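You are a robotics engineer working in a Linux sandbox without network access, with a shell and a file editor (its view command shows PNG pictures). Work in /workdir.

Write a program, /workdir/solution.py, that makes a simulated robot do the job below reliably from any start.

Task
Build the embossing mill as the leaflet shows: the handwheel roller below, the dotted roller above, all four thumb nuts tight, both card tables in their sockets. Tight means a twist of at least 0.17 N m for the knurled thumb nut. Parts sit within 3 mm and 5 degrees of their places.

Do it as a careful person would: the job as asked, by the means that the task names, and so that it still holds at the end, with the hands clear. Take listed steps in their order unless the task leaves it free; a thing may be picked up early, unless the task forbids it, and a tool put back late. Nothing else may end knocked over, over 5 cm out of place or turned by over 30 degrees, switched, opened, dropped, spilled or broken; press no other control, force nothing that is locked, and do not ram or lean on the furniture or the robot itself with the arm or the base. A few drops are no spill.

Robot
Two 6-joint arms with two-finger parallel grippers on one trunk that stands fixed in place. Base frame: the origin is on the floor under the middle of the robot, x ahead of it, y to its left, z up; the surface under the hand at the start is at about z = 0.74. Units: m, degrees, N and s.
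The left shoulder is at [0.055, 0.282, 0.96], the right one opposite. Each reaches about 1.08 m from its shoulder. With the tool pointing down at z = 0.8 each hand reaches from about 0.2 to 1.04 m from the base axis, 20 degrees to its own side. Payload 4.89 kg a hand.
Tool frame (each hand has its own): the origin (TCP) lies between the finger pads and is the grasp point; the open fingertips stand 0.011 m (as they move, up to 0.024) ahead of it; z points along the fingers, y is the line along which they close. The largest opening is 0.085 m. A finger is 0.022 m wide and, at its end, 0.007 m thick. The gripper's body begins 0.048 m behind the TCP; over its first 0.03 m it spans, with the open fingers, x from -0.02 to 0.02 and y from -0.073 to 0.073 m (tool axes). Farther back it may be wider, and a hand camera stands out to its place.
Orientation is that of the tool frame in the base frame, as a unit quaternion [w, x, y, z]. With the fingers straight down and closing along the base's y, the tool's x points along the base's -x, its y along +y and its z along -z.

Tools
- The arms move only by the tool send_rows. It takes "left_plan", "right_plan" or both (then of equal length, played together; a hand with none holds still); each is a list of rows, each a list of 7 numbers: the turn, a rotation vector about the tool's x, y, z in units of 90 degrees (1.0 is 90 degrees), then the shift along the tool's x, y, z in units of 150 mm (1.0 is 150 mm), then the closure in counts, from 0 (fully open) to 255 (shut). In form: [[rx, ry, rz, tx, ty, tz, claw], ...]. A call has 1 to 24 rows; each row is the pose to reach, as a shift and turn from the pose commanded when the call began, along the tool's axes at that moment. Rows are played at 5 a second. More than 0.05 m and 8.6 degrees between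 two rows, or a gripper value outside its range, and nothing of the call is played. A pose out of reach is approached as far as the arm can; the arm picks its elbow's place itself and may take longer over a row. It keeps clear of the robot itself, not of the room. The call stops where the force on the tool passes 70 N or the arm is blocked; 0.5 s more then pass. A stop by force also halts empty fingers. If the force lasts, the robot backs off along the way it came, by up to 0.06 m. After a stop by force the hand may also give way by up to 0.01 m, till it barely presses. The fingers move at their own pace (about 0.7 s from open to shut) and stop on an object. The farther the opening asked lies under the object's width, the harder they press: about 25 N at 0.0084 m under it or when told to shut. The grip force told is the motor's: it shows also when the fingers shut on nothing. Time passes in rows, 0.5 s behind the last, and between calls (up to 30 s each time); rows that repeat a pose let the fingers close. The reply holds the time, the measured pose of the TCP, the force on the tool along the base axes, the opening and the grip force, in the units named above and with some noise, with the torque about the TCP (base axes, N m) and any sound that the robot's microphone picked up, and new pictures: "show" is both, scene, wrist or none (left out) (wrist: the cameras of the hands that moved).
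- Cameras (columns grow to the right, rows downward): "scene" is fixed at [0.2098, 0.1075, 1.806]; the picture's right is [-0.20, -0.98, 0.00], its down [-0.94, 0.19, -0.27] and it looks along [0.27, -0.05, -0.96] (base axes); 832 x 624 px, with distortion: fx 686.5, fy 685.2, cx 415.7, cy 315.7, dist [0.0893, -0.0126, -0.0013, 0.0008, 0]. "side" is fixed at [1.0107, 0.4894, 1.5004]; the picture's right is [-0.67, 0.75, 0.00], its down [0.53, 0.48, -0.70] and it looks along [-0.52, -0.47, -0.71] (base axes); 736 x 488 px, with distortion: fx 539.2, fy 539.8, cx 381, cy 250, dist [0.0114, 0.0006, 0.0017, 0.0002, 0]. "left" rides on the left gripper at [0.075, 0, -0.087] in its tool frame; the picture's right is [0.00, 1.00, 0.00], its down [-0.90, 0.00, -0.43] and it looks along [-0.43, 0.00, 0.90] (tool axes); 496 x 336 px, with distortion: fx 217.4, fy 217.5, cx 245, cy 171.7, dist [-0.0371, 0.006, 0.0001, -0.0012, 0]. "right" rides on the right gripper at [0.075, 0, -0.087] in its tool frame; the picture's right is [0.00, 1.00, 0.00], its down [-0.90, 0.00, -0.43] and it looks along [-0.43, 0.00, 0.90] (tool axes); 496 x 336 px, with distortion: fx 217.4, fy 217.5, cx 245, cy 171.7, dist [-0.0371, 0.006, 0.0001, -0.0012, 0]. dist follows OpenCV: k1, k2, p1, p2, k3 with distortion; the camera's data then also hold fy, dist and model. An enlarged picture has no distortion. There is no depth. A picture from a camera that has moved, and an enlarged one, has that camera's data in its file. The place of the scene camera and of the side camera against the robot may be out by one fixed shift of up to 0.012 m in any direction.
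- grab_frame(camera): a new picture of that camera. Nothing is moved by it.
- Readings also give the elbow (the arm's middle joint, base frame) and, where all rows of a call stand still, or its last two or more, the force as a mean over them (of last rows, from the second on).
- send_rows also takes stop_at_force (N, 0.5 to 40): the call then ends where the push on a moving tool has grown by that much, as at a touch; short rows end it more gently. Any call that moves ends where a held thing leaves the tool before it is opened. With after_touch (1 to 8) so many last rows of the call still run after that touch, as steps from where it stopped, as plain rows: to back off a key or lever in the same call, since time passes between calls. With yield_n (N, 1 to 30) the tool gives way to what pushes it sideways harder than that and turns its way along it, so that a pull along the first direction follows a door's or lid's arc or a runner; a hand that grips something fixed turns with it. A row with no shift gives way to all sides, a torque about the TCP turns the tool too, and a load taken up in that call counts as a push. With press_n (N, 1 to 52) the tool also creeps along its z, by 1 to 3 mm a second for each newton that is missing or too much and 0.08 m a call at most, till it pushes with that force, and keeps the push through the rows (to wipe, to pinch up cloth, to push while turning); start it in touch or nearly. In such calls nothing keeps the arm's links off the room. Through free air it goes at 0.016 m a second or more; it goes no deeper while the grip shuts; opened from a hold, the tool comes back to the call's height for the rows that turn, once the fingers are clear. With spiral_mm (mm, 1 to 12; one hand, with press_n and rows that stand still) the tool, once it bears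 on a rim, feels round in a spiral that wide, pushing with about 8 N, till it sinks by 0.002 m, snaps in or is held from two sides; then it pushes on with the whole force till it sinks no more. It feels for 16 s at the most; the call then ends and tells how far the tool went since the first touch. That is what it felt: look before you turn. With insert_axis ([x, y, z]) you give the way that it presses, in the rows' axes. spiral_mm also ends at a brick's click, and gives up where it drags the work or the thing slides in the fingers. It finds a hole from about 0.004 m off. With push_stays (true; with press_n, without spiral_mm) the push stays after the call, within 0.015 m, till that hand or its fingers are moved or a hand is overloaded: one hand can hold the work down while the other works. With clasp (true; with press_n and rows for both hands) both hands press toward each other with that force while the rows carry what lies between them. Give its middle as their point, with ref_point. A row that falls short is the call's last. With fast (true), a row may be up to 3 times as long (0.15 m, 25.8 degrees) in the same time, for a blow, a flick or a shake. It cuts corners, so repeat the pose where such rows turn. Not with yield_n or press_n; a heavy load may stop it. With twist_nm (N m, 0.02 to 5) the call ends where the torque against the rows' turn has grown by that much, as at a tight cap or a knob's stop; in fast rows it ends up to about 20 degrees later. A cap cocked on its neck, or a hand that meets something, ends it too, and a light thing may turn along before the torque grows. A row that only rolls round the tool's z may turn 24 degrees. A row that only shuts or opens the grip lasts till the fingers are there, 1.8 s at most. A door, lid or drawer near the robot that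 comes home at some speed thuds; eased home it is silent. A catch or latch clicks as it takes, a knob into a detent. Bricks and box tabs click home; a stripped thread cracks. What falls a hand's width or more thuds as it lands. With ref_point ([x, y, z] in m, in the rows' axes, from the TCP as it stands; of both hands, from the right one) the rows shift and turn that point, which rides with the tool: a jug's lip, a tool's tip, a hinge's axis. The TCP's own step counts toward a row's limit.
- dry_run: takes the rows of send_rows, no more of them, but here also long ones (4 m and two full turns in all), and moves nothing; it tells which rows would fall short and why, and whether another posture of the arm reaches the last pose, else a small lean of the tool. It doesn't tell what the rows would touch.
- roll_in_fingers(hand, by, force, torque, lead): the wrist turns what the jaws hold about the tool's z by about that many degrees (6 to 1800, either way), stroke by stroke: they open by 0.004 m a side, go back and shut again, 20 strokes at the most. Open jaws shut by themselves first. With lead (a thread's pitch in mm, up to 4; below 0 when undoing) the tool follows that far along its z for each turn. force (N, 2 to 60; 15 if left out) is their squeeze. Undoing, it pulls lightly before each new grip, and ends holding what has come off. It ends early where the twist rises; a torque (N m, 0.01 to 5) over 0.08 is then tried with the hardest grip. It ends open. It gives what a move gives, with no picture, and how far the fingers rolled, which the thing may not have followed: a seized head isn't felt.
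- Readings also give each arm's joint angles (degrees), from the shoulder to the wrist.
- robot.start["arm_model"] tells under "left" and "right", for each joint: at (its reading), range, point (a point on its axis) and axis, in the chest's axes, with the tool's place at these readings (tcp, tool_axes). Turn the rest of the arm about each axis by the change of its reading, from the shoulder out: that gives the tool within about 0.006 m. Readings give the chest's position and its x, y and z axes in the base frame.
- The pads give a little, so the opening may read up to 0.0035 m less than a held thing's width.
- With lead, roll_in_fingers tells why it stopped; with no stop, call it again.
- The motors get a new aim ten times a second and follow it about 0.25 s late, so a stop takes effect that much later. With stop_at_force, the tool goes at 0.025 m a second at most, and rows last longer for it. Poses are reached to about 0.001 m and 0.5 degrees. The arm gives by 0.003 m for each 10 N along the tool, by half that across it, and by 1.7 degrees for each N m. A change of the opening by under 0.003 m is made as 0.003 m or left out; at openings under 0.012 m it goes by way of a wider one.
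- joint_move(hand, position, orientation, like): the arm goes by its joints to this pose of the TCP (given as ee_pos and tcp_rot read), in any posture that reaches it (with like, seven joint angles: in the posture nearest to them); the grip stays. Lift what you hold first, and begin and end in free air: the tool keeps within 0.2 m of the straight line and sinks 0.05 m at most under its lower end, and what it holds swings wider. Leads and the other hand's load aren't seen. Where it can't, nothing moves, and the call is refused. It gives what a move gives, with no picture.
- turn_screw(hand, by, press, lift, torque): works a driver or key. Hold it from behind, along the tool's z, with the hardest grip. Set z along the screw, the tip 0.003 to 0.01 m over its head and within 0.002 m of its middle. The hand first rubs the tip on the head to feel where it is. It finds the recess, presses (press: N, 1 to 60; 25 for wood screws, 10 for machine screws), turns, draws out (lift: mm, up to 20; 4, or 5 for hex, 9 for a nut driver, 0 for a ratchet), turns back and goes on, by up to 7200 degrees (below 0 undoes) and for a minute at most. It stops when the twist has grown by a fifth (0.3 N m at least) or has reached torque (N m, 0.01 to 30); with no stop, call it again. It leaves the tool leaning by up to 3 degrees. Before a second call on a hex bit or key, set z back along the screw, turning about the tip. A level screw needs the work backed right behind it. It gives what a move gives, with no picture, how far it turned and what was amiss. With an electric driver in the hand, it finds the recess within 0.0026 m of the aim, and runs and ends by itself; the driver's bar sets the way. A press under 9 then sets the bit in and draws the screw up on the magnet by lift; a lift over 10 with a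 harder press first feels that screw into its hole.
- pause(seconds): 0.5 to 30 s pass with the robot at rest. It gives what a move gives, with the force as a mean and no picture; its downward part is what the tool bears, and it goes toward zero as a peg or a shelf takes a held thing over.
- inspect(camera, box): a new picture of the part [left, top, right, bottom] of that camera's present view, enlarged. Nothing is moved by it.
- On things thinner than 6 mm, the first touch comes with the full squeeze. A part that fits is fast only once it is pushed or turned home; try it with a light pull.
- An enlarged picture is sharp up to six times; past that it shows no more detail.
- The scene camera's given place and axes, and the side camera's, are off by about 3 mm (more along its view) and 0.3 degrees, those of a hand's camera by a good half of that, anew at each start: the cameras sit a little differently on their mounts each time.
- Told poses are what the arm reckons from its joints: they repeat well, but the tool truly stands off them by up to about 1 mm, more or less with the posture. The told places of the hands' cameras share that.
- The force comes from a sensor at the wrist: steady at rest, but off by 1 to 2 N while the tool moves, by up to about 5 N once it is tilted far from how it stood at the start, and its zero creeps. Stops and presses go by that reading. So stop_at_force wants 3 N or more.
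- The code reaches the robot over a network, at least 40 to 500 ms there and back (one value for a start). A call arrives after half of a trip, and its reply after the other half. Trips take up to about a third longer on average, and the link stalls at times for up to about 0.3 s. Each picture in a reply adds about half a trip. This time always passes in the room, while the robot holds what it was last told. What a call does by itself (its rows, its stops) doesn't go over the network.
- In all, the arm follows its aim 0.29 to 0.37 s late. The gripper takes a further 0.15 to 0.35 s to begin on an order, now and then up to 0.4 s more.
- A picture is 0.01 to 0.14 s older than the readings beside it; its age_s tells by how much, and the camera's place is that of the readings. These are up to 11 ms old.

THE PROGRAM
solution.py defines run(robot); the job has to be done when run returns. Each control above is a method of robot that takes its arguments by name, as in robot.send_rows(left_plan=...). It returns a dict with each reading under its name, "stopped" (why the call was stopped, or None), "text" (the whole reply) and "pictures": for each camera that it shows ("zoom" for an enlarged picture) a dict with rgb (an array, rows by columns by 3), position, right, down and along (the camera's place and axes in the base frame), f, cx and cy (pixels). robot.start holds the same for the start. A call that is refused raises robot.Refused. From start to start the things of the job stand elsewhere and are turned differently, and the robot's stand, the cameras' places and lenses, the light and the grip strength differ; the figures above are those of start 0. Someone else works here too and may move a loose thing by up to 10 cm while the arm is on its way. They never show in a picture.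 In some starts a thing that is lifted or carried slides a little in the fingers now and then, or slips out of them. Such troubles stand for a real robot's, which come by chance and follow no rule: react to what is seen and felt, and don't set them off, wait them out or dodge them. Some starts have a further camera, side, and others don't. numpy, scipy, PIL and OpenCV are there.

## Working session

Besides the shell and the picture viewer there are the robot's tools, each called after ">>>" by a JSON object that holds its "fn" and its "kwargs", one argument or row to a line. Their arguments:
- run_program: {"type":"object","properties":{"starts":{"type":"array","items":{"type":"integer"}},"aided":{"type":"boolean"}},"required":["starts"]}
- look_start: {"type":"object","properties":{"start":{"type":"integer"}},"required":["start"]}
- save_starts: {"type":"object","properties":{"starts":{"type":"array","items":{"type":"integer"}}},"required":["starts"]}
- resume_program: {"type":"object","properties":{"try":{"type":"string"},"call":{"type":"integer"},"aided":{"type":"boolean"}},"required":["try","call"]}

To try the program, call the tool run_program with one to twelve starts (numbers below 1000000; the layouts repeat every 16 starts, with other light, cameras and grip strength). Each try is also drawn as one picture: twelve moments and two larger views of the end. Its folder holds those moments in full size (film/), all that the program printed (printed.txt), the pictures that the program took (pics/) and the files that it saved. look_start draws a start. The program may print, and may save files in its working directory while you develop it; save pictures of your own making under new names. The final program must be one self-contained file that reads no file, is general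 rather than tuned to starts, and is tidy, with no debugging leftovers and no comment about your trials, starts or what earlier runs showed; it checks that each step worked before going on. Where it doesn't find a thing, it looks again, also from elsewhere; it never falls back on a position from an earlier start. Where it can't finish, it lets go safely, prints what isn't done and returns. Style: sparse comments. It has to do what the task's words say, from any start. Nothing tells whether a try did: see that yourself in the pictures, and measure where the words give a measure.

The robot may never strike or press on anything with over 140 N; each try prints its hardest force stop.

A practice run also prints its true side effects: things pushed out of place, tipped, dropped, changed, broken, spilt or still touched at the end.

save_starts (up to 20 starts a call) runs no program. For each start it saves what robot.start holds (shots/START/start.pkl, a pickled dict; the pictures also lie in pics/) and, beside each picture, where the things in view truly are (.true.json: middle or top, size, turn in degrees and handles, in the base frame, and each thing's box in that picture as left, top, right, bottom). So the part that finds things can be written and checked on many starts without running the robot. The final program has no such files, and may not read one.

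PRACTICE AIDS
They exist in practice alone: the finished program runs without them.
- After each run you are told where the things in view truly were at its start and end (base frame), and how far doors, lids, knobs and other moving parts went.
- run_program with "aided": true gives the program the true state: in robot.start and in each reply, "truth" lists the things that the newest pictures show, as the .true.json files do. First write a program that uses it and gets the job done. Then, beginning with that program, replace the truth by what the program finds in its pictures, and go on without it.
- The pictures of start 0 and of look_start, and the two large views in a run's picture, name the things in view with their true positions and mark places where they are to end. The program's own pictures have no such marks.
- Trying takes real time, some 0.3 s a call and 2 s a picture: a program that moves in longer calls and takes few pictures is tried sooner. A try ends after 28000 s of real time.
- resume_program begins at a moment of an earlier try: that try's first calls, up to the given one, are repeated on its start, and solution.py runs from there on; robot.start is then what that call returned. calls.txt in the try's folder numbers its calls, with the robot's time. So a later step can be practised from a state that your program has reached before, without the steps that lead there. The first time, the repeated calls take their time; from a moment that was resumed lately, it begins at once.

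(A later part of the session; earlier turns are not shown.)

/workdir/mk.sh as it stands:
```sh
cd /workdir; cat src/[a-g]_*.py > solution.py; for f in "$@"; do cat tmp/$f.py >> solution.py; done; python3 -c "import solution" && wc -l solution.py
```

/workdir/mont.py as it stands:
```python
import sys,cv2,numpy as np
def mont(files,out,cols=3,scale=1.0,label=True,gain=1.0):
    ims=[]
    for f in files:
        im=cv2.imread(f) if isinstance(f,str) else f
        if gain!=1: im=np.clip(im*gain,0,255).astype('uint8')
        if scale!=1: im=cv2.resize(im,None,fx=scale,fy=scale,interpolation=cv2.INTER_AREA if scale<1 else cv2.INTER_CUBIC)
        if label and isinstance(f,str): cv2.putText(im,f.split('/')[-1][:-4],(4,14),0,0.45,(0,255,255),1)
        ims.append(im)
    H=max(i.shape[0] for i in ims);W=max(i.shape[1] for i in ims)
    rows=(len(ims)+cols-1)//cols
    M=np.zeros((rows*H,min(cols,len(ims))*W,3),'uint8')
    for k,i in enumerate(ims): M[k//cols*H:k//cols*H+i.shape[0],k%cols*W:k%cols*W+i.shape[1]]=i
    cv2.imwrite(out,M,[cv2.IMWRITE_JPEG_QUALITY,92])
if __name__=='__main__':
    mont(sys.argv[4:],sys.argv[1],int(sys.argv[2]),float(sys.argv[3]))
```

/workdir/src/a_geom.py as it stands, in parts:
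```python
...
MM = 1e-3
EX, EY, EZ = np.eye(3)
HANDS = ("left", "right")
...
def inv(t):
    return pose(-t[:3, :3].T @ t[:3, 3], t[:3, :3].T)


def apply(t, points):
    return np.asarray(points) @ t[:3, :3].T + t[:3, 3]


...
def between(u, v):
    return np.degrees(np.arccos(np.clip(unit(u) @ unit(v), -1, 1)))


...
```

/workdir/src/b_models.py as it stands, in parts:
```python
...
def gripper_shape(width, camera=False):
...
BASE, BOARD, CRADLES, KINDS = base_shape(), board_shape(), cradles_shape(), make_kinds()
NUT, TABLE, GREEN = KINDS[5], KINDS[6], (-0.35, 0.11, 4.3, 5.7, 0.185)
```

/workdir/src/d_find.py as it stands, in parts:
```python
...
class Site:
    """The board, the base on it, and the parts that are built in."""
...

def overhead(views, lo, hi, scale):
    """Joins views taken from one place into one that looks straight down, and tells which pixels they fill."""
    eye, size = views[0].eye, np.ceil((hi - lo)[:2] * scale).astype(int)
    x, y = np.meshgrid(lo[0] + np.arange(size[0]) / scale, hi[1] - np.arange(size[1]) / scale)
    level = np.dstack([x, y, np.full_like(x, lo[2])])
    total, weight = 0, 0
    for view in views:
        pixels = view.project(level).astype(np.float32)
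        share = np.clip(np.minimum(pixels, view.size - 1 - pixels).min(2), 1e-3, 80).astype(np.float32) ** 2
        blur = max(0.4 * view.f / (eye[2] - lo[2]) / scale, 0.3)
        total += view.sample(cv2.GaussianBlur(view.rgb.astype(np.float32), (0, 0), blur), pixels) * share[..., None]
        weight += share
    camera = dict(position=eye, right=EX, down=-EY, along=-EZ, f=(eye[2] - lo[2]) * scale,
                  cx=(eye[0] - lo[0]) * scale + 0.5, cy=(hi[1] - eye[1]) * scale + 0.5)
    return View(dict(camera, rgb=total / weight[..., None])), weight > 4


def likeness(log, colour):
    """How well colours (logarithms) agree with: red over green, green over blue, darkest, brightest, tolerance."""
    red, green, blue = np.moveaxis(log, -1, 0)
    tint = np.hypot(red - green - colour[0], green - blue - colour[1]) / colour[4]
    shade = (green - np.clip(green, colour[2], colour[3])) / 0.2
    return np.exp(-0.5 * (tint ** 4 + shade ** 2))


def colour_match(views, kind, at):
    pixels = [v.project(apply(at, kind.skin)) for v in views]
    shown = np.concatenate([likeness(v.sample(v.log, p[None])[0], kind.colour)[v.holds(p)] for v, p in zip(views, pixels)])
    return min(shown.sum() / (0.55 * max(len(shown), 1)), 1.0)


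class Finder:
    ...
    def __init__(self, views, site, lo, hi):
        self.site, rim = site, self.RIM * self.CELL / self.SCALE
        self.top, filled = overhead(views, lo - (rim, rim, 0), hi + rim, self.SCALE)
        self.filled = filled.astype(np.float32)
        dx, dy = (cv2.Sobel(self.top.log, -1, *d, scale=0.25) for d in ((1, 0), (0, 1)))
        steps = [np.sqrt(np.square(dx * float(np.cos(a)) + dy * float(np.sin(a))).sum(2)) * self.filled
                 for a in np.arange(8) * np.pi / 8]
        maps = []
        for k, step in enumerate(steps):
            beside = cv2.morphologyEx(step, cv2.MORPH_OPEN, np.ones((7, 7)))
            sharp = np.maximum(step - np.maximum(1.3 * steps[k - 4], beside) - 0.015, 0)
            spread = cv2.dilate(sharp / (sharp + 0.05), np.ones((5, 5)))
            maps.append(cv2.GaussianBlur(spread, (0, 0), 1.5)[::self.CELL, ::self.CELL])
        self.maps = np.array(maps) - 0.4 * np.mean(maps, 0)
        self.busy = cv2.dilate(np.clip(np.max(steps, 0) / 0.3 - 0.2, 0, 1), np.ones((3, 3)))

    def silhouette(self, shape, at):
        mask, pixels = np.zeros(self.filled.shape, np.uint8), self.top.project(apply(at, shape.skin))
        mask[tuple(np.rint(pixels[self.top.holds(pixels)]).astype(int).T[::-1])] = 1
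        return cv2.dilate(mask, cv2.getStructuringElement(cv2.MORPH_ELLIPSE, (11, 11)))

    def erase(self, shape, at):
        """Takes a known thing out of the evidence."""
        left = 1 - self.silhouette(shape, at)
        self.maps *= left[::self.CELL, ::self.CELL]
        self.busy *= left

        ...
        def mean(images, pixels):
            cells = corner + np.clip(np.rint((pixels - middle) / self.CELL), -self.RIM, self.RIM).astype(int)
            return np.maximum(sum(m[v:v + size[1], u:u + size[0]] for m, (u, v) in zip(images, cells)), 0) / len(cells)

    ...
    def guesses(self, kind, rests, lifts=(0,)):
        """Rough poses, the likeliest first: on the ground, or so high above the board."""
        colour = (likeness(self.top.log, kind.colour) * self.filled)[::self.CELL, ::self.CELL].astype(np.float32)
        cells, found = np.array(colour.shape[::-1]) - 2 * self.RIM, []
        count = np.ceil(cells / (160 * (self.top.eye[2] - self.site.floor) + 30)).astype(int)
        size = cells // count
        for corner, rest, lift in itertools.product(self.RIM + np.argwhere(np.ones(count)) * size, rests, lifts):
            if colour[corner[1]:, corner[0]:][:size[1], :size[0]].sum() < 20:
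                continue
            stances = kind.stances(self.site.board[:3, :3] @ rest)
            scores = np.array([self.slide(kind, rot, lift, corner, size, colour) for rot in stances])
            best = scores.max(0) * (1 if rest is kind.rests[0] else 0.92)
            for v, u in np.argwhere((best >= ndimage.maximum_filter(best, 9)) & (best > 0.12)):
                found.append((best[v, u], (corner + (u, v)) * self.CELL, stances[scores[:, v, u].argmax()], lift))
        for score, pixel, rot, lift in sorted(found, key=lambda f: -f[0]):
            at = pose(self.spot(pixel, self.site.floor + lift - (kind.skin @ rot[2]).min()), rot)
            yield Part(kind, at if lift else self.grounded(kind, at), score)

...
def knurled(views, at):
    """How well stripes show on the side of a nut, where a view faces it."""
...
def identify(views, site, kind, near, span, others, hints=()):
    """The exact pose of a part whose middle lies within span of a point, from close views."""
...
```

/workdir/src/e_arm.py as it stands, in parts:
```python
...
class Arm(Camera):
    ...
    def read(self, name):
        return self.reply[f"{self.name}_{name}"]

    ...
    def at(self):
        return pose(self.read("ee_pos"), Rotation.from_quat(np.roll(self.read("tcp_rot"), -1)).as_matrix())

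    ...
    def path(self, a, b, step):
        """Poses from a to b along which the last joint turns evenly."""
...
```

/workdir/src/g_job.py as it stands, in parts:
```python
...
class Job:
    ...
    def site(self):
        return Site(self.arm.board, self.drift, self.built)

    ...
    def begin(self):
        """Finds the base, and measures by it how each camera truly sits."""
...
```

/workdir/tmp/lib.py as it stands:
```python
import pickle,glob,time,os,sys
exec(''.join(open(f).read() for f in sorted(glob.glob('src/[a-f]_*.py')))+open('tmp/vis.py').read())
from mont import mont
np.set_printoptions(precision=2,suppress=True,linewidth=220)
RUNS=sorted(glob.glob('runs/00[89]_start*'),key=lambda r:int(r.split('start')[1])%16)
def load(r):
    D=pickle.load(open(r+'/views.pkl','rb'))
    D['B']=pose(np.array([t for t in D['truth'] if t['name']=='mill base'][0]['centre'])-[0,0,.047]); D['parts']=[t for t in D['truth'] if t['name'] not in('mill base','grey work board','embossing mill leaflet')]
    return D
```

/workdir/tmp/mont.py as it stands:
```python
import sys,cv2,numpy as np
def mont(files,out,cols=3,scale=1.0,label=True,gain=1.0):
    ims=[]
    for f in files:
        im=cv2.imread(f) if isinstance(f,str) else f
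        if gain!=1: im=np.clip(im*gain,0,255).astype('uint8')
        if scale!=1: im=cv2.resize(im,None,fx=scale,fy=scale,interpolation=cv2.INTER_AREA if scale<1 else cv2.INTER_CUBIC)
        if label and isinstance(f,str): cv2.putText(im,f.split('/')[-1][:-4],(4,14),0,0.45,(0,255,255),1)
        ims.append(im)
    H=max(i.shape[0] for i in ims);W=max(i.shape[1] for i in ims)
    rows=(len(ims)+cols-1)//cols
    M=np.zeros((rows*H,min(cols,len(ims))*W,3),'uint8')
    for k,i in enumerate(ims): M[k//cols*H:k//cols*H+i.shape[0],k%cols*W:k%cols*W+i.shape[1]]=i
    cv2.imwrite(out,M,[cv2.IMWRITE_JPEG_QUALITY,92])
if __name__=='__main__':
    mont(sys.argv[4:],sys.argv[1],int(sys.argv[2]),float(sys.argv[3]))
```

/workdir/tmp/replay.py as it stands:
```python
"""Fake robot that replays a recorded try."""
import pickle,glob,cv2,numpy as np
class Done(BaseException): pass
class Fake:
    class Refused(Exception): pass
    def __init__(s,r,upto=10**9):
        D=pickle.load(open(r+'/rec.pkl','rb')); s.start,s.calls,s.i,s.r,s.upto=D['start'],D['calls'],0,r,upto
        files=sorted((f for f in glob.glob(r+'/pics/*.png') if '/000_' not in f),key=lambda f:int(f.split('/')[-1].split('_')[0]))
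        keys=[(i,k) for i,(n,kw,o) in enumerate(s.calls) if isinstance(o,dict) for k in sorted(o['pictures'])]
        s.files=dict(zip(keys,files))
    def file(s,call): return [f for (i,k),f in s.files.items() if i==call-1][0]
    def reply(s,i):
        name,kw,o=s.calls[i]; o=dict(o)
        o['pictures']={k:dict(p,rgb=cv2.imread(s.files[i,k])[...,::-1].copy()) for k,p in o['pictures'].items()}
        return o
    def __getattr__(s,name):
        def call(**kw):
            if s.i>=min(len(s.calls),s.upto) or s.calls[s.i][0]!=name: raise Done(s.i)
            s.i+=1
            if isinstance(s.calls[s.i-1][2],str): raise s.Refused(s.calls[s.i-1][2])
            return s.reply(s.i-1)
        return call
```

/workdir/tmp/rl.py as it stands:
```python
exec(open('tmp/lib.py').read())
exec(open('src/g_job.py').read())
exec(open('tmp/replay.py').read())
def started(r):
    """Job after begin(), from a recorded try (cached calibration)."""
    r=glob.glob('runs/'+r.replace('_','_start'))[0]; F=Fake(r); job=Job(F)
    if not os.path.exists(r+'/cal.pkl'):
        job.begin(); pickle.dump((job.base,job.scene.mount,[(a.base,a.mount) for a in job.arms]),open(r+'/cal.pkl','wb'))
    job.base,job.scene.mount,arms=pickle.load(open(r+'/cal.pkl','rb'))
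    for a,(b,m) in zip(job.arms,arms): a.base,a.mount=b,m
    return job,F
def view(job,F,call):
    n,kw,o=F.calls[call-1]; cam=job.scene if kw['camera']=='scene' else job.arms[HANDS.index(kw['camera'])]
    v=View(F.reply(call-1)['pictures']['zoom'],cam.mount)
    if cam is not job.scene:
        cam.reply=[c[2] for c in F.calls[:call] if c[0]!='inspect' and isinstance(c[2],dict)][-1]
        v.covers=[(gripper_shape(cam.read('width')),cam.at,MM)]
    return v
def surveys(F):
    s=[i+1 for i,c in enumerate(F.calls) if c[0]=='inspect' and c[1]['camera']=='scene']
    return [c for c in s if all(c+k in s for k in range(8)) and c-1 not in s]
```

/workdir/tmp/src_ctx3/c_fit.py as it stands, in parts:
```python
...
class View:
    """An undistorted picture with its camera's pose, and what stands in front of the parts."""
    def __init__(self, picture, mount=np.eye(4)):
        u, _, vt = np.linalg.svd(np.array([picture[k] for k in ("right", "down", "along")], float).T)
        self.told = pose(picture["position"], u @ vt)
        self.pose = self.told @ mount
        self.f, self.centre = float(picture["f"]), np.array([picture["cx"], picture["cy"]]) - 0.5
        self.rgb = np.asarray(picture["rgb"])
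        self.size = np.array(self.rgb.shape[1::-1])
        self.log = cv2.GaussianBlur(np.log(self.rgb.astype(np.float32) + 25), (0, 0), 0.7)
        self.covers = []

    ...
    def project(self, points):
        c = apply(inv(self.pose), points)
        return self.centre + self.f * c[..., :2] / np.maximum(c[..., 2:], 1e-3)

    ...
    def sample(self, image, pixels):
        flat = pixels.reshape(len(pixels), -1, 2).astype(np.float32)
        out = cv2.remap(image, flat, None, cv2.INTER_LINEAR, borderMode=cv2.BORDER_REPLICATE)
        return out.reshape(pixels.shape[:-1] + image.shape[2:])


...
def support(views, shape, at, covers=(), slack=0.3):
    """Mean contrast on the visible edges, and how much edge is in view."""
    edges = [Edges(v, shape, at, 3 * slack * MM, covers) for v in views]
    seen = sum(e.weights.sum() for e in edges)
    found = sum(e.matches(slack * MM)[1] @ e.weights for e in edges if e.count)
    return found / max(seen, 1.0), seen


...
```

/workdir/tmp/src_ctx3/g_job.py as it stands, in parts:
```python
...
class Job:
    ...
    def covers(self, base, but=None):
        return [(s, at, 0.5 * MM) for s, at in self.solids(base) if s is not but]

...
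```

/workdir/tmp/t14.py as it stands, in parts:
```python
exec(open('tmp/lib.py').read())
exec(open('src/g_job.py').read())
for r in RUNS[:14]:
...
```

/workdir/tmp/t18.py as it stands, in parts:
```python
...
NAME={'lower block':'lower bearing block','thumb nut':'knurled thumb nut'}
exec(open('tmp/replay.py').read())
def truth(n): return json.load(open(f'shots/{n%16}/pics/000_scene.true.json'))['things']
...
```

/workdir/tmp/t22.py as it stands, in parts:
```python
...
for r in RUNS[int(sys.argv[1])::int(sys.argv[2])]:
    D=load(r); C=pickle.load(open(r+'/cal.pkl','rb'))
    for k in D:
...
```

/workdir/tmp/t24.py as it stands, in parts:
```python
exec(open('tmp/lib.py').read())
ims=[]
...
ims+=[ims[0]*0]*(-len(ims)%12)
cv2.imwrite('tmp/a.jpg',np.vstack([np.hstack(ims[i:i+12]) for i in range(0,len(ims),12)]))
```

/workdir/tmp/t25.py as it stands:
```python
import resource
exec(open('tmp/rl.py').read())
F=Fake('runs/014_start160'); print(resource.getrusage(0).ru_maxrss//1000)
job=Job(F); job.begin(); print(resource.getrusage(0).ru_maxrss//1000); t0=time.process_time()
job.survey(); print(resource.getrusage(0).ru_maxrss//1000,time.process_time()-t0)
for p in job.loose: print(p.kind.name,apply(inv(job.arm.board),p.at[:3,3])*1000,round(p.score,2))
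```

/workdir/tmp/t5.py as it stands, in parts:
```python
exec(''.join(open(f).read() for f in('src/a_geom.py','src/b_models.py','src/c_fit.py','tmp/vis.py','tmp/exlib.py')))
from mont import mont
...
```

>>> {"fn": "resume_program", "kwargs": {
  "try": "014_start165",
  "call": 329
}}

```text
start 165: the program ran to its end; ended at 720 s after 88 calls; force stops 0; side effects: em nut3 is still touched; picture: runs/015_start165/film.png
truly, at the start (base frame, m): lower bearing block middle [0.627, 0.248, 0.759], turned 77.0 degrees; lower bearing block middle [0.481, -0.237, 0.759], turned -41.0 degrees; spacer block middle [0.552, 0.185, 0.762], turned -90.0 degrees; spacer block middle [0.636, -0.369, 0.75], turned 75.0 degrees; bearing cap middle [0.483, -0.067, 0.757], turned 179.0 degrees; bearing cap middle [0.585, -0.203, 0.757], turned -21.0 degrees; handwheel roller middle [0.437, -0.091, 0.775], turned -90.0 degrees; dotted roller middle [0.437, 0.155, 0.775], turned -90.0 degrees; card table middle [0.589, 0.386, 0.772], turned 173.0 degrees; card table middle [0.555, -0.317, 0.772], turned 88.0 degrees; knurled thumb nut middle [0.389, 0.1, 0.755], turned 11.0 degrees; knurled thumb nut middle [0.483, 0.376, 0.755], turned 162.0 degrees; knurled thumb nut middle [0.673, -0.205, 0.755], turned 90.0 degrees; knurled thumb nut middle [0.385, -0.013, 0.755], turned -26.0 degrees; embossing mill leaflet middle [0.837, 0.122, 0.873], turned -82.0 degrees; mill base middle [0.582, 0.04, 0.796], turned -90.0 degrees
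truly, at the end (base frame, m): lower bearing block middle [0.581, 0.11, 0.776], turned 90.0 degrees; lower bearing block middle [0.581, -0.03, 0.776], turned -90.0 degrees; spacer block middle [0.582, 0.111, 0.8], turned -90.0 degrees; spacer block middle [0.582, -0.03, 0.8], turned -90.0 degrees; bearing cap middle [0.582, -0.03, 0.821], turned -90.0 degrees; bearing cap middle [0.583, 0.111, 0.821], turned -90.0 degrees; handwheel roller middle [0.582, 0.025, 0.786], turned -90.0 degrees; dotted roller middle [0.582, 0.041, 0.812], turned -90.0 degrees; card table middle [0.589, 0.386, 0.772], turned 173.0 degrees; card table middle [0.555, -0.317, 0.772], turned 88.0 degrees; knurled thumb nut middle [0.389, 0.1, 0.755], turned 11.0 degrees; knurled thumb nut middle [0.483, 0.376, 0.755], turned 162.0 degrees; knurled thumb nut middle [0.673, -0.205, 0.755], turned 90.0 degrees; knurled thumb nut middle [0.61, -0.03, 0.835], turned 17.0 degrees; mill base middle [0.582, 0.04, 0.796], turned -90.0 degrees; grey work board middle [0.522, 0.04, 0.759], turned -90.0 degrees
```

```bash
cd /workdir; cp solution.py tmp/ex_torque.py; ./mk.sh >/dev/null; cut -c1-190 runs/015_start165/log.txt | sed -E 's/ +/ /g; s/stopped in row/ROW/' | awk '!/^shut/' | head -90
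```

```text
sign 572.8 [609.3 -29.1 861.9] j 33.6 w 0.0312 0.1 [-0.1 0.2 0.3] [-0.02 -0.04 0.01] 
back 575.8 [609.2 -29. 861.7] j -150.0 w 0.0312 0.1 [ 0.3 -0.2 -0.2] [0.05 0.02 0. ] 
turn 580.4 [609.4 -30.2 861.1] j 145.2 w 0.0211 21.1 [ 1.4 -3.6 -0.1] [ 0.04 -0.03 0.02] 
total 295.2
back 584.7 [609. -29.4 861.2] j -150.3 w 0.0307 0.1 [0. 0. 0.2] [ 0. -0.04 0.01] 
turn 589.4 [609.3 -30.3 860.4] j 145.0 w 0.0216 20.8 [-1.1 -3.9 0.3] [-0.04 0. 0.02] 
total 590.5
back 594.0 [609.3 -28.9 859.9] j -150.3 w 0.0307 0.0 [ 0.5 -0.3 0.2] [0.06 0.02 0.02] 
turn 598.8 [609.5 -30.1 859.4] j 145.1 w 0.0216 21.0 [ 0.7 -3.2 0.1] [-0.12 -0.12 0.04] 
total 885.9
back 603.0 [609.3 -29.1 859.4] j -150.4 w 0.0307 0.2 [-0.1 -0.3 -0.4] [ 0.06 -0.04 0.03] 
turn 607.7 [609.4 -30. 858.8] j 145.0 w 0.0221 21.1 [ 0.6 -3.3 0.4] [-0.14 -0.12 0.03] 
total 1181.2
back 612.0 [609.9 -29.2 859.1] j -150.0 w 0.0312 0.1 [ 0.5 0.1 -0.4] [0. 0.04 0.02] 
turn 616.8 [609.6 -29.9 858.2] j 144.7 w 0.0221 20.7 [ 1.7 -2.7 0.2] [-0.08 -0.16 0.03] 
total 1475.9
back 621.1 [609.3 -28.8 858.4] j -149.9 w 0.0312 0.1 [-0.3 0.2 0.1] [ 0. -0.07 0. ] 
turn 625.7 [609.2 -30. 857.4] j 145.3 w 0.0216 20.8 [ 1.4 -2.5 0. ] [-0.01 0.02 0.03] 
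total 1771.1000000000001
back 630.0 [609.3 -29.2 857.3] j -150.3 w 0.0307 0.1 [-0.2 0.5 0.1] [-0.07 -0.07 0. ] 
turn 634.6 [609.4 -29.9 856.8] j 144.7 w 0.0211 20.4 [ 1.2 -2.9 0. ] [ 0. -0.01 0.04] 
total 2066.1000000000004
back 638.9 [609.2 -28.9 856.5] j -149.9 w 0.0307 0.2 [-0.1 0. -0.1] [ 0.01 -0.05 0.01] 
fine 641.4 [609.2 -29.7 856.6] j -139.9 w 0.0216 21.1 [-2.8 -2. 0.2] [ 0.01 -0.05 0.02] 
fine 642.5 [609.2 -29.6 856.6] j -129.7 w 0.0216 20.6 [-0.2 0.3 -0.6] [-0.05 -0.07 0.02] 
fine 643.6 [609.2 -29.6 856.6] j -119.7 w 0.0216 20.6 [-0.6 0.1 0.1] [-0.02 -0.08 0.03] 
fine 644.7 [609.3 -29.5 856.5] j -109.9 w 0.0216 20.8 [ 0.2 0.2 -0.3] [-0.05 -0.01 0.01] 
fine 645.8 [609.4 -29.5 856.5] j -99.7 w 0.0216 21.0 [-0.6 0. 0. ] [-0.04 -0.12 0.04] 
fine 646.9 [609.4 -29.4 856.5] j -89.9 w 0.0216 21.0 [-0.2 0.3 0.1] [-0.04 -0.06 0.02] 
fine 648.0 [609.5 -29.4 856.5] j -79.8 w 0.0216 20.6 [ 0.1 0.4 -0.1] [-0.07 0.04 0.04] 
fine 649.1 [609.6 -29.4 856.4] j -69.9 w 0.0216 20.5 [0.3 0.3 0. ] [-0.02 -0.2 0.06] 
fine 650.2 [609.6 -29.4 856.4] j -66.0 w 0.0216 20.7 [0.4 0.3 0. ] [-0.02 -0.02 0.11] 
fine 651.4 [609.7 -29.3 856.3] j -62.2 w 0.0216 21.0 [0.1 0.3 0.2] [-0.1 0.01 0.13] 
fine 652.5 [609.7 -29.3 856.3] j -58.3 w 0.0216 20.3 [ 1. 0.6 -0.1] [-0.09 0.08 0.17] 
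fine 653.5 [609.7 -29.3 856.3] j -54.4 w 0.0216 20.5 [ 0.1 -0.2 0. ] [0.07 0.01 0.17] 
fine 654.7 [609.7 -29.3 856.3] j -50.2 w 0.0216 20.9 [ 0.3 0.2 -0.1] [ 0.06 -0.04 0.18] 
fine 655.8 [609.9 -29.3 856.3] j -46.1 w 0.0221 21.2 [0.9 0.3 0.2] [-0.03 0.02 0.15] 
fine 656.9 [609.9 -29.2 856.3] j -42.1 w 0.0221 20.2 [-0.3 -0.2 0.1] [-0.01 -0.1 0.14] 
fine 658.0 [610. -29.2 856.2] j -38.0 w 0.0221 20.7 [ 0.2 0.3 -0.2] [-0.04 0. 0.11] 
fine 659.1 [610.1 -29.2 856.2] j -34.1 w 0.0216 20.7 [-0.3 0.1 0.2] [-0.03 -0.03 0.07] 
fine 660.2 [609.8 -29.5 856.3] j -29.8 w 0.0216 20.6 [ 1.4 -2.1 0. ] [-0.04 -0.06 0.01] 
fine 661.3 [610.1 -29.1 856.3] j -20.4 w 0.0216 20.8 [ 3. 0.9 -0.3] [ 0.09 -0.15 0.16] 
fine 662.4 [609.8 -29.5 856.3] j -16.2 w 0.0221 20.6 [ 1.1 -2.2 0.1] [-0.03 0.01 0.15] 
fine 663.5 [610.2 -29.3 856.3] j -12.0 w 0.0221 20.5 [ 2.1 -1.7 -0.2] [-0.15 -0.13 0.14] 
fine 664.6 [609.9 -29.5 856.4] j -7.8 w 0.0221 20.7 [ 1.6 -2.1 0.2] [-0.11 -0.08 0.11] 
fine 665.8 [610.1 -29.3 856.3] j -3.9 w 0.0221 21.1 [ 1.7 -1.6 -0.4] [-0.18 -0.15 0.06] 
fine 666.9 [609.9 -29.6 856.3] j 0.1 w 0.0216 20.9 [ 2.2 -2.1 -0.7] [-0.08 -0.08 0.01] 
fine 668.0 [609.7 -29.6 856.3] j 9.9 w 0.0216 20.2 [ 1.5 -2.8 0.8] [-0.08 -0.1 0.21] 
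fine 669.1 [609.5 -29.6 856.2] j 14.0 w 0.0216 20.6 [ 1.5 -2. 0.2] [-0.12 -0.02 0.19] 
fine 670.2 [609.2 -29.7 856.2] j 17.9 w 0.0221 20.9 [ 1.6 -2.8 -0.4] [-0.04 -0.03 0.15] 
fine 671.3 [609.6 -29.6 856.1] j 22.2 w 0.0221 20.8 [ 1.4 -3.3 -0.1] [-0.09 -0.05 0.11] 
fine 672.4 [609.4 -29.6 856.1] j 26.2 w 0.0221 20.8 [ 0.8 -2.6 -0.2] [-0.08 -0.06 0.07] 
fine 673.5 [609.3 -29.7 856.1] j 30.2 w 0.0216 20.5 [-2. -2.3 -0.2] [0.05 0.02 0. ] 
fine 674.6 [609.2 -29.6 856.1] j 39.6 w 0.0216 20.7 [-0.3 -0.1 -0.2] [ 0. -0.09 0.23] 
fine 675.7 [609.2 -29.6 856.1] j 43.7 w 0.0216 20.6 [-0.1 -0.5 0.2] [-0.02 0.04 0.13] 
fine 676.8 [609.2 -29.6 856.1] j 47.8 w 0.0221 21.0 [ 0.1 -0.1 0.1] [-0.02 -0.02 0.15] 
fine 677.9 [609.2 -29.5 856. ] j 51.9 w 0.0221 20.7 [ 0.6 0.3 -0.5] [-0.08 0.04 0.12] 
fine 679.0 [609.2 -29.5 856. ] j 55.9 w 0.0221 20.9 [0.4 0.4 0. ] [-0.08 -0.01 0.08] 
fine 680.1 [609.2 -29.5 856. ] j 60.0 w 0.0216 21.1 [ 0. 0.2 -0.2] [-0.06 0. 0.02] 
fine 681.3 [609.2 -29.4 856. ] j 69.6 w 0.0216 20.9 [ 0. -0.1 0.2] [0.01 0.07 0.18] 
fine 682.4 [609.2 -29.4 856. ] j 73.8 w 0.0216 20.8 [0.4 0.4 0.1] [ 0.02 -0.1 0.14] 
fine 683.6 [609.2 -29.3 856. ] j 77.8 w 0.0221 20.9 [ 0.4 0.4 -0.2] [ 0.01 -0.13 0.15] 
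fine 684.7 [609.2 -29.3 856. ] j 81.8 w 0.0221 20.5 [0.5 0.6 0.1] [-0.03 -0.03 0.13] 
back 688.5 [609.3 -29.1 856. ] j -149.4 w 0.0312 0.1 [ 0.1 -0.4 -0.4] [ 0.07 -0.03 0.01] 
slow 691.4 [609.2 -29.5 856.1] j -140.7 w 0.0216 21.5 [0.1 0.1 0.2] [-0.04 -0.01 -0.05] ROW 4 (right hand): the torque grew by the amount asked; the commanded pose is now the meas
back 693.3 [609.2 -29.4 856.1] j -149.9 w 0.0307 0.0 [-0.5 0.5 0.1] [-0.06 -0.11 0.02] 
quick 695.7 [609.2 -29.4 856.4] j -139.4 w 0.0216 20.4 [-0.3 0.7 -0.4] [-0.08 -0.04 -0.04] ROW 3 (right hand): the torque grew by the amount asked; the commanded pose is now the 
back 697.6 [609.2 -29.3 856.5] j -150.4 w 0.0307 0.0 [ 0. 0.1 -0.7] [ 0.02 -0.02 0.01] 
slow255 702.5 [609.2 -29.1 856.4] j -111.1 w 0.0216 21.6 [ 0. -0.1 -0.4] [ 0.02 -0.03 0.25] 
hold 704.0 [609.2 -29.1 856.4] j -110.8 w 0.0216 20.7 [-0.6 -0.4 -0.1] [ 0.08 -0.09 0.12] 
open 705.3 [609.2 -29.1 856.5] j -110.8 w 0.0307 0.0 [ 0. -0.1 -0.4] [ 0.03 -0.03 0.02] 
undo 707.9 [609.1 -29.1 856.5] j -111.9 w 0.0216 21.0 [ 0.8 0.4 -0.1] [ 0. -0.02 0.01] 
undo 709.0 [609.1 -29.1 856.5] j -113.5 w 0.0216 21.0 [-0.9 -0.4 0.4] [ 0.04 -0.05 -0.02] 
undo 710.1 [609.1 -29.1 856.5] j -114.9 w 0.0211 20.5 [-0.5 -0.3 0.3] [ 0.05 -0.09 -0.05] 
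undo 711.2 [609.1 -29.1 856.5] j -116.3 w 0.0211 21.0 [ 0.2 0.4 -0.1] [-0.02 -0.1 -0.05] 
undo 712.4 [609.1 -29.1 856.5] j -117.9 w 0.0211 20.5 [-0.4 0.1 0.3] [ 0.05 -0.12 -0.13] 
undo 713.5 [609. -29.2 856.5] j -123.9 w 0.0211 21.2 [-0.5 -0.8 0.3] [ 0.07 0. -0.11] 
undo 714.6 [609. -29.2 856.5] j -129.8 w 0.0211 20.6 [ 0.3 -0.2 0. ] [-0.06 0. -0.05] 
undo 715.7 [609. -29.3 856.5] j -135.8 w 0.0211 21.3 [-0.4 -0.4 -0.3] [ 0.13 -0.04 -0.04] 
undo 716.8 [609. -29.3 856.6] j -141.9 w 0.0211 20.7 [ 0. 0. -0.1] [-0.06 -0.06 -0.02] 
undo 717.9 [608.9 -29.4 856.6] j -148.1 w 0.0211 21.0 [-0.2 -0.3 -0.5] [ 0.12 -0.01 0.02] 
undo 719.0 [608.9 -29.5 856.6] j -154.1 w 0.0211 20.3 [-0.4 -0.6 -0.2] [ 0.07 -0.09 0. ] 
undo 720.1 [608.9 -29.5 856.6] j -160.1 w 0.0211 21.0 [-0.1 -0.1 -0.3] [-0.01 -0.03 0. ] 
```

```bash
cd /workdir
python3 - <<'E'
p='src/d_find.py'; s=open(p).read()
a=s.index('def overhead('); b=s.index('def likeness(')
s=s[:a]+'''def overhead(views, lo, hi, scale):
    """Joins views taken from one place into one that looks straight down, and tells which pixels they fill."""
    eye, size = views[0].eye, np.ceil((hi - lo)[:2] * scale).astype(int)
    level = np.array([[1 / scale, 0, lo[0]], [0, -1 / scale, hi[1]], [0, 0, lo[2]], [0, 0, 1]])
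    total = np.full((size[1], size[0], 4), 1e-6, np.float32)
    for view in views:
        u, v = (np.minimum(np.arange(n), np.arange(n)[::-1]) for n in view.size)
        share = np.clip(np.minimum.outer(v, u), 1e-2, 80)[..., None] ** 2
        blurred = cv2.GaussianBlur(view.rgb.astype(np.float32), (0, 0), max(0.4 * view.f / (eye[2] - lo[2]) / scale, 0.3))
        lens = np.array([[view.f, 0, view.centre[0]], [0, view.f, view.centre[1]], [0, 0, 1]])
        total += cv2.warpPerspective(np.float32(np.dstack([blurred * share, share])), lens @ inv(view.pose)[:3] @ level, size,
                                     flags=cv2.INTER_LINEAR | cv2.WARP_INVERSE_MAP, borderMode=cv2.BORDER_REPLICATE)
    camera = dict(position=eye, right=EX, down=-EY, along=-EZ, f=(eye[2] - lo[2]) * scale,
                  cx=(eye[0] - lo[0]) * scale + 0.5, cy=(hi[1] - eye[1]) * scale + 0.5)
    total[..., :3] /= total[..., 3:]
    return View(dict(camera, rgb=total[..., :3])), total[..., 3] > 4


'''+s[b:]
a=s.index('        self.filled = filled.astype'); b=s.index('    def silhouette(')
s=s[:a]+'''        self.filled, self.cells = filled, (slice(None, None, self.CELL),) * 2
        xx, xy, yy = np.zeros((3, *filled.shape), np.float32)
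        for channel in range(3):
            dx, dy = (cv2.Sobel(self.top.log[..., channel], -1, *d, scale=0.25) * filled for d in ((1, 0), (0, 1)))
            xx += dx * dx
            xy += dx * dy
            yy += dy * dy
        maps, self.busy = [], 0
        for a in np.arange(8) * np.pi / 4:
            bias = (xx - yy) * float(np.cos(a) / 2) + xy * float(np.sin(a))
            step, other = (np.sqrt(np.abs((xx + yy) / 2 + k * bias)) for k in (1, -1))
            sharp = np.maximum(step - np.maximum(1.3 * other, cv2.morphologyEx(step, cv2.MORPH_OPEN, np.ones((7, 7)))) - 0.015, 0)
            maps.append(cv2.GaussianBlur(cv2.dilate(sharp / (sharp + 0.05), np.ones((5, 5))), (0, 0), 1.5)[self.cells].copy())
            self.busy = np.maximum(self.busy, step)
        self.maps = np.array(maps) - 0.4 * np.mean(maps, 0)
        self.busy = cv2.dilate(np.clip(self.busy / 0.3 - 0.2, 0, 1), np.ones((3, 3)))

'''+s[b:]
s=s.replace("self.maps *= left[::self.CELL, ::self.CELL]","self.maps *= left[self.cells]")
s=s.replace("colour = (likeness(self.top.log, kind.colour) * self.filled)[::self.CELL, ::self.CELL].astype(np.float32)","colour = np.float32(likeness(self.top.log[self.cells], kind.colour) * self.filled[self.cells])")
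open(p,'w').write(s)
p='src/c_fit.py'; s=open(p).read()
s=s.replace("cv2.GaussianBlur(np.log(self.rgb.astype(np.float32) + 25), (0, 0), 0.7)","cv2.GaussianBlur(np.log(self.rgb + np.float32(25)), (0, 0), 0.7)")
open(p,'w').write(s)
E
python3 tmp/t25.py 2>&1 | tail -20
```

```text
103
190
480 20.501712965000003
handwheel roller [-145.22 -115.13   26.93] 0.46
dotted roller [-145.9   115.53   22.11] 0.47
card table [  53.81 -296.61   23.94] 0.71
card table [ 40.56 376.87  23.39] 0.62
lower block [ -41.92 -393.77    5.82] 0.61
lower block [ 95.   -17.64  10.99] 0.56
spacer block [ 10.88 173.23  13.32] 0.67
spacer block [-195.4     0.09   13.04] 0.61
bearing cap [-129.25 -264.71   10.71] 0.69
bearing cap [-43.04 339.43   8.06] 0.61
thumb nut [-15.32 259.29   7.  ] 0.56
thumb nut [-72.73 152.73   6.98] 0.54
thumb nut [ 112.07 -247.26    1.15] 0.48
thumb nut [101.27 237.38   6.62] 0.47
```

```bash
cd /workdir && python3 - <<'E'
p='src/d_find.py'; s=open(p).read()
s=s.replace('''    total[..., :3] /= total[..., 3:]
    return View(dict(camera, rgb=total[..., :3])), total[..., 3] > 4
''','''    total, filled = np.dstack([cv2.convertScaleAbs(total[..., k] / total[..., 3]) for k in range(3)]), total[..., 3] > 4
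    return View(dict(camera, rgb=total)), filled
''')
a=s.index('        self.filled, self.cells = filled'); b=s.index('    def silhouette(')
s=s[:a]+'''        self.cells, self.busy = (slice(None, None, self.CELL),) * 2, np.zeros(self.filled.shape, np.float32)
        maps = np.array([self.contrast(*steps) for steps in self.slopes()])
        self.maps = maps - 0.4 * maps.mean(0)
        self.busy = cv2.dilate(np.clip(self.busy / 0.3 - 0.2, 0, 1), np.ones((3, 3)))

    def slopes(self):
        """For eight directions: how steeply the colour changes along each, and across it."""
        def slope(a):
            kernel = np.outer((1, 2, 1), (-1, 0, 1)) / 4
            kernel = kernel * np.cos(a) + kernel.T * np.sin(a)
            return np.sqrt(sum(cv2.filter2D(self.top.log[..., k], -1, kernel) ** 2 for k in range(3))) * self.filled

        return ((slope(a), slope(a + np.pi / 2)) for a in np.arange(8) * np.pi / 8)

    def contrast(self, step, other):
        np.maximum(self.busy, step, out=self.busy)
        step -= np.maximum(1.3 * other, cv2.morphologyEx(step, cv2.MORPH_OPEN, np.ones((7, 7)))) + 0.015
        step[step < 0] = 0
        return cv2.GaussianBlur(cv2.dilate(step / (step + 0.05), np.ones((5, 5))), (0, 0), 1.5)[self.cells].copy()

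'''+s[b:]
s=s.replace("self.top, filled = overhead(views, lo - (rim","self.top, self.filled = overhead(views, lo - (rim")
open(p,'w').write(s)
E
python3 tmp/t25.py 2>&1 | tail -20 | head -8
```

```text
103
187
360 21.837537734
handwheel roller [-145.21 -115.12   27.  ] 0.46
dotted roller [-145.75  115.43   22.83] 0.47
card table [  53.81 -296.62   23.94] 0.71
card table [ 40.54 379.86  26.51] 0.62
lower block [ -41.86 -393.72    5.98] 0.61
```

```bash
cd /workdir && cat > tmp/rl.py <<'E'
exec(open('tmp/lib.py').read())
exec(open('src/g_job.py').read())
exec(open('tmp/replay.py').read())
import re
def started(r):
    """Job after begin(), from a recorded try (cached calibration)."""
    r=glob.glob('runs/'+r.replace('_','_start'))[0]; F=Fake(r); job=Job(F)
    if not os.path.exists(r+'/cal.pkl'):
        job.begin(); pickle.dump((None,job.scene.mount,[(a.board,a.mount) for a in job.arms]),open(r+'/cal.pkl','wb'))
    _,job.scene.mount,arms=pickle.load(open(r+'/cal.pkl','rb'))
    for a,(b,m) in zip(job.arms,arms): a.board,a.mount=b,m
    return job,F
def view(job,F,call):
    n,kw,o=F.calls[call-1]; cam=job.scene if kw['camera']=='scene' else job.arms[HANDS.index(kw['camera'])]
    v=View(F.reply(call-1)['pictures']['zoom'],cam.mount)
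    if cam is not job.scene:
        job.arm=cam
        cam.reply=[c[2] for c in F.calls[:call] if c[0] not in('inspect','dry_run') and isinstance(c[2],dict)][-1]
        v.covers=[(gripper_shape(cam.read('width')),cam.at,MM)]
    return v
def surveys(F):
    s=[i+1 for i,c in enumerate(F.calls) if c[0]=='inspect' and c[1]['camera']=='scene']
    return [c for c in s if all(c+k in s for k in range(8)) and c+8 not in s]
def examines(r,name):
    job,F=started(r)
    for l in open(F.r+'/log.txt'):
        m=re.match(r' *(\d+) +\d+ +examine <(%s) \[([^\]]*)\]'%name,l)
        if not m: continue
        c=int(m.group(1)); cs=[i+1 for i in range(c,min(c+6,len(F.calls))) if F.calls[i][0]=='inspect' and F.calls[i][1]['camera']!='scene'][:2]
        if len(cs)==2:
            vs=[view(job,F,i) for i in cs]
            yield c,vs,job.arm.board,np.array(m.group(3).split(),float)
def sheet(ims,cols,scale=1):
    ims=ims+[ims[0]*0]*(-len(ims)%cols)
    cv2.imwrite('tmp/a.jpg',cv2.resize(np.vstack([np.hstack(ims[i:i+cols]) for i in range(0,len(ims),cols)]),None,fx=scale,fy=scale,interpolation=cv2.INTER_AREA))
E
cat > tmp/t23.py <<'E'
exec(open('tmp/rl.py').read())
for r in sys.argv[1:]:
    for c,vs,B,p in examines(r,'thumb nut'):
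        t0=time.time(); site=Site(B,built=[(k,s) for k in KINDS[:5] for s in k.slots])
        f=identify(vs,site,NUT,apply(B,p*MM),np.array([.03,.03,0]),[])
        sup=[support([v],NUT.shape,f.at,site.covers())[0] for v in vs]
        col=np.median(np.vstack([v.sample(v.log,v.project(apply(f.at,NUT.skin*.8))[None])[0] for v in vs]),0)
        print(r,c,apply(inv(B),f.at[:3,3]).round(4)*1000,'tilt',round(between(f.at[:3,2],EZ)),'S',round(f.score,2),np.array(sup),'col',round(colour_match(vs,NUT,f.at),2),np.r_[-np.diff(col),col[1]],'kn',round(knurled(vs,f.at),2),round(time.time()-t0),flush=True)
        pickle.dump((vs,B,f.at),open(f'tmp/nut_{r}_{c}.pkl','wb'))
E
(python3 tmp/t23.py 014_160 014_164 014_165 014_172 2>&1 | head -40) > tmp/o1.txt & (python3 tmp/t23.py 014_173 014_174 2>&1 | head -40 > tmp/o2.txt); wait; cat tmp/o1.txt tmp/o2.txt
```

```text
014_160 256 [ 113.3 -246.3    2. ] tilt 49 S 0.58 [0.61 0.57] col 1.0 [0.01 0.02 4.75] kn 1.0 2
014_160 292 [-15.7 257.9   8.2] tilt 0 S 0.56 [0.55 0.56] col 1.0 [-0.04 -0.01  4.87] kn 1.0 2
014_160 326 [-72.8 151.9   8. ] tilt 0 S 0.53 [0.54 0.58] col 1.0 [-0.04 -0.04  4.83] kn 1.0 2
014_160 359 [100.8 235.5   8.5] tilt 0 S 0.56 [0.56 0.63] col 1.0 [-0.03 -0.01  4.77] kn 1.0 2
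014_160 436 [-28.3 -69.8  87.3] tilt 0 S 0.63 [0.59 0.68] col 1.0 [-0.03 -0.02  4.79] kn 1.0 6
014_164 282 [ 100.6 -284.8    7.6] tilt 0 S 0.62 [0.59 0.63] col 1.0 [0.05 0.05 4.73] kn 1.0 2
014_164 315 [-113.8 -110.9    7.2] tilt 0 S 0.48 [0.39 0.63] col 1.0 [0.03 0.01 4.98] kn 1.0 3
014_164 349 [-103.6   87.2    6.8] tilt 0 S 0.51 [0.51 0.58] col 1.0 [0.04 0.02 5.21] kn 1.0 2
014_164 393 [116.6 345.7   0. ] tilt 17 S 0.51 [0.58 0.48] col 1.0 [0.06 0.1  5.3 ] kn 1.0 2
014_165 303 [-197.2  -53.4    6.8] tilt 0 S 0.43 [0.38 0.54] col 1.0 [0.11 0.1  5.1 ] kn 1.0 7
014_165 338 [-98.5 336.2   6.9] tilt 0 S 0.48 [0.43 0.47] col 1.0 [0.09 0.09 5.12] kn 1.0 4
014_165 417 [-27.8  70.   87.3] tilt 0 S 0.61 [0.55 0.62] col 1.0 [0.1  0.1  5.16] kn 1.0 7
014_165 431 [-193.1   60.5    6.9] tilt 0 S 0.48 [0.44 0.51] col 1.0 [0.09 0.06 4.97] kn 1.0 4
014_165 509 [28.  69.7 87.2] tilt 0 S 0.57 [0.52 0.51] col 1.0 [0.1  0.1  5.13] kn 1.0 7
014_165 524 [   4.9 -311.9    9. ] tilt 90 S 0.05 [0.24 0.15] col 1.0 [0.1  0.08 4.63] kn 0.26 7
014_165 541 [  91.  -245.     7.4] tilt 0 S 0.37 [0.31 0.44] col 1.0 [0.11 0.1  5.02] kn 1.0 7
014_165 584 [ -6.  -84.5  71.4] tilt 90 S 0.3 [0.45 0.62] col 1.0 [0.04 0.13 4.64] kn 0.52 7
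014_165 626 [-203.2  306.9   16. ] tilt 90 S 0.52 [0.54 0.53] col 1.0 [0.06 0.04 5.24] kn 1.0 2
014_165 674 [-201.   315.8    3.7] tilt 8 S 0.27 [0.32 0.28] col 1.0 [0.05 0.04 5.36] kn 1.0 6
014_165 753 [  91.  -245.1    6.9] tilt 0 S 0.42 [0.36 0.44] col 1.0 [0.11 0.09 5.04] kn 1.0 7
014_172 281 [-144.8  -81.5    7.5] tilt 0 S 0.52 [0.47 0.64] col 1.0 [0.06 0.03 4.92] kn 1.0 2
014_172 314 [ 100.1 -273.6    7.7] tilt 0 S 0.53 [0.47 0.52] col 1.0 [0.06 0.07 4.91] kn 1.0 2
014_172 349 [-87.1 295.8   8.3] tilt 0 S 0.53 [0.5  0.59] col 1.0 [0.05 0.07 5.13] kn 1.0 2
014_172 382 [-102.9  189.6    7.8] tilt 0 S 0.54 [0.5  0.63] col 1.0 [0.06 0.07 5.09] kn 1.0 2
014_173 297 [ 95.7 -31.9   7.6] tilt 0 S 0.55 [0.57 0.54] col 1.0 [0.05 0.03 4.77] kn 1.0 2
014_173 332 [ 97.2 126.8   7.3] tilt 5 S 0.55 [0.57 0.54] col 1.0 [-0.   -0.04  4.97] kn 1.0 2
014_173 366 [-23.1 393.9  -1.2] tilt 0 S 0.56 [0.55 0.66] col 1.0 [ 0.   -0.04  5.11] kn 1.0 1
014_173 426 [ -5.  -89.4  50.1] tilt 90 S 0.32 [0.47 0.47] col 1.0 [-0.02  0.    4.55] kn 0.85 6
014_173 443 [-23.6 233.7   7. ] tilt 0 S 0.49 [0.42 0.62] col 1.0 [ 0.   -0.04  5.09] kn 1.0 4
014_173 477 [-57.5 228.5   6.9] tilt 180 S 0.55 [0.59 0.51] col 1.0 [ 0.01 -0.03  5.07] kn 1.0 2
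014_173 519 [-57.5 228.5   7.3] tilt 180 S 0.54 [0.58 0.52] col 1.0 [-0.   -0.01  5.09] kn 1.0 1
014_173 536 [-57.2 228.3   6.5] tilt 180 S 0.53 [0.56 0.53] col 1.0 [ 0.02 -0.04  5.1 ] kn 1.0 2
014_173 553 [-57.4 228.4   6.7] tilt 180 S 0.54 [0.54 0.54] col 1.0 [ 0.01 -0.01  5.13] kn 1.0 1
014_173 595 [-57.4 228.6   7.1] tilt 180 S 0.52 [0.58 0.52] col 1.0 [-0.   -0.01  5.14] kn 1.0 1
014_174 373 [-100.8   95.1    7.4] tilt 0 S 0.47 [0.39 0.62] col 1.0 [-0.04 -0.07  4.91] kn 1.0 4
014_174 407 [118.7 322.   -1.5] tilt 0 S 0.48 [0.5  0.54] col 1.0 [-0.01  0.01  4.94] kn 1.0 3
014_174 440 [-101.5  311.5    7.5] tilt 0 S 0.46 [0.43 0.51] col 1.0 [-0.04 -0.05  5.  ] kn 1.0 3
014_174 473 [121.4 395.6  -2.7] tilt 180 S 0.52 [0.51 0.49] col 1.0 [-0.01 -0.01  4.96] kn 1.0 2
014_174 479 [112.7 370.7   1.3] tilt 45 S 0.18 [0.2  0.47] col 1.0 [-0.    0.    5.08] kn 1.0 4
014_174 499 [121.4 395.7  -2.7] tilt 180 S 0.48 [0.51 0.47] col 1.0 [-0.01  0.01  4.96] kn 1.0 4
014_174 577 [ 27.6 -70.5  86.3] tilt 180 S 0.53 [0.53 0.53] col 1.0 [0.04 0.04 4.9 ] kn 1.0 6
014_174 610 [ 28.6 -70.3  86. ] tilt 180 S 0.54 [0.54 0.54] col 1.0 [0.04 0.02 4.86] kn 1.0 6
014_174 635 [ 28.4 -70.3  86.2] tilt 180 S 0.54 [0.54 0.5 ] col 1.0 [0.03 0.05 4.96] kn 1.0 6
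014_174 694 [ 27.8 -70.1  86.7] tilt 180 S 0.55 [0.52 0.54] col 1.0 [0.03 0.02 4.9 ] kn 1.0 6
014_174 726 [ 28.1 -70.6  86.2] tilt 180 S 0.52 [0.52 0.53] col 1.0 [0.04 0.02 4.87] kn 1.0 7
014_174 758 [ 28.  -70.   85.8] tilt 180 S 0.54 [0.53 0.51] col 1.0 [0.04 0.02 4.89] kn 1.0 6
```

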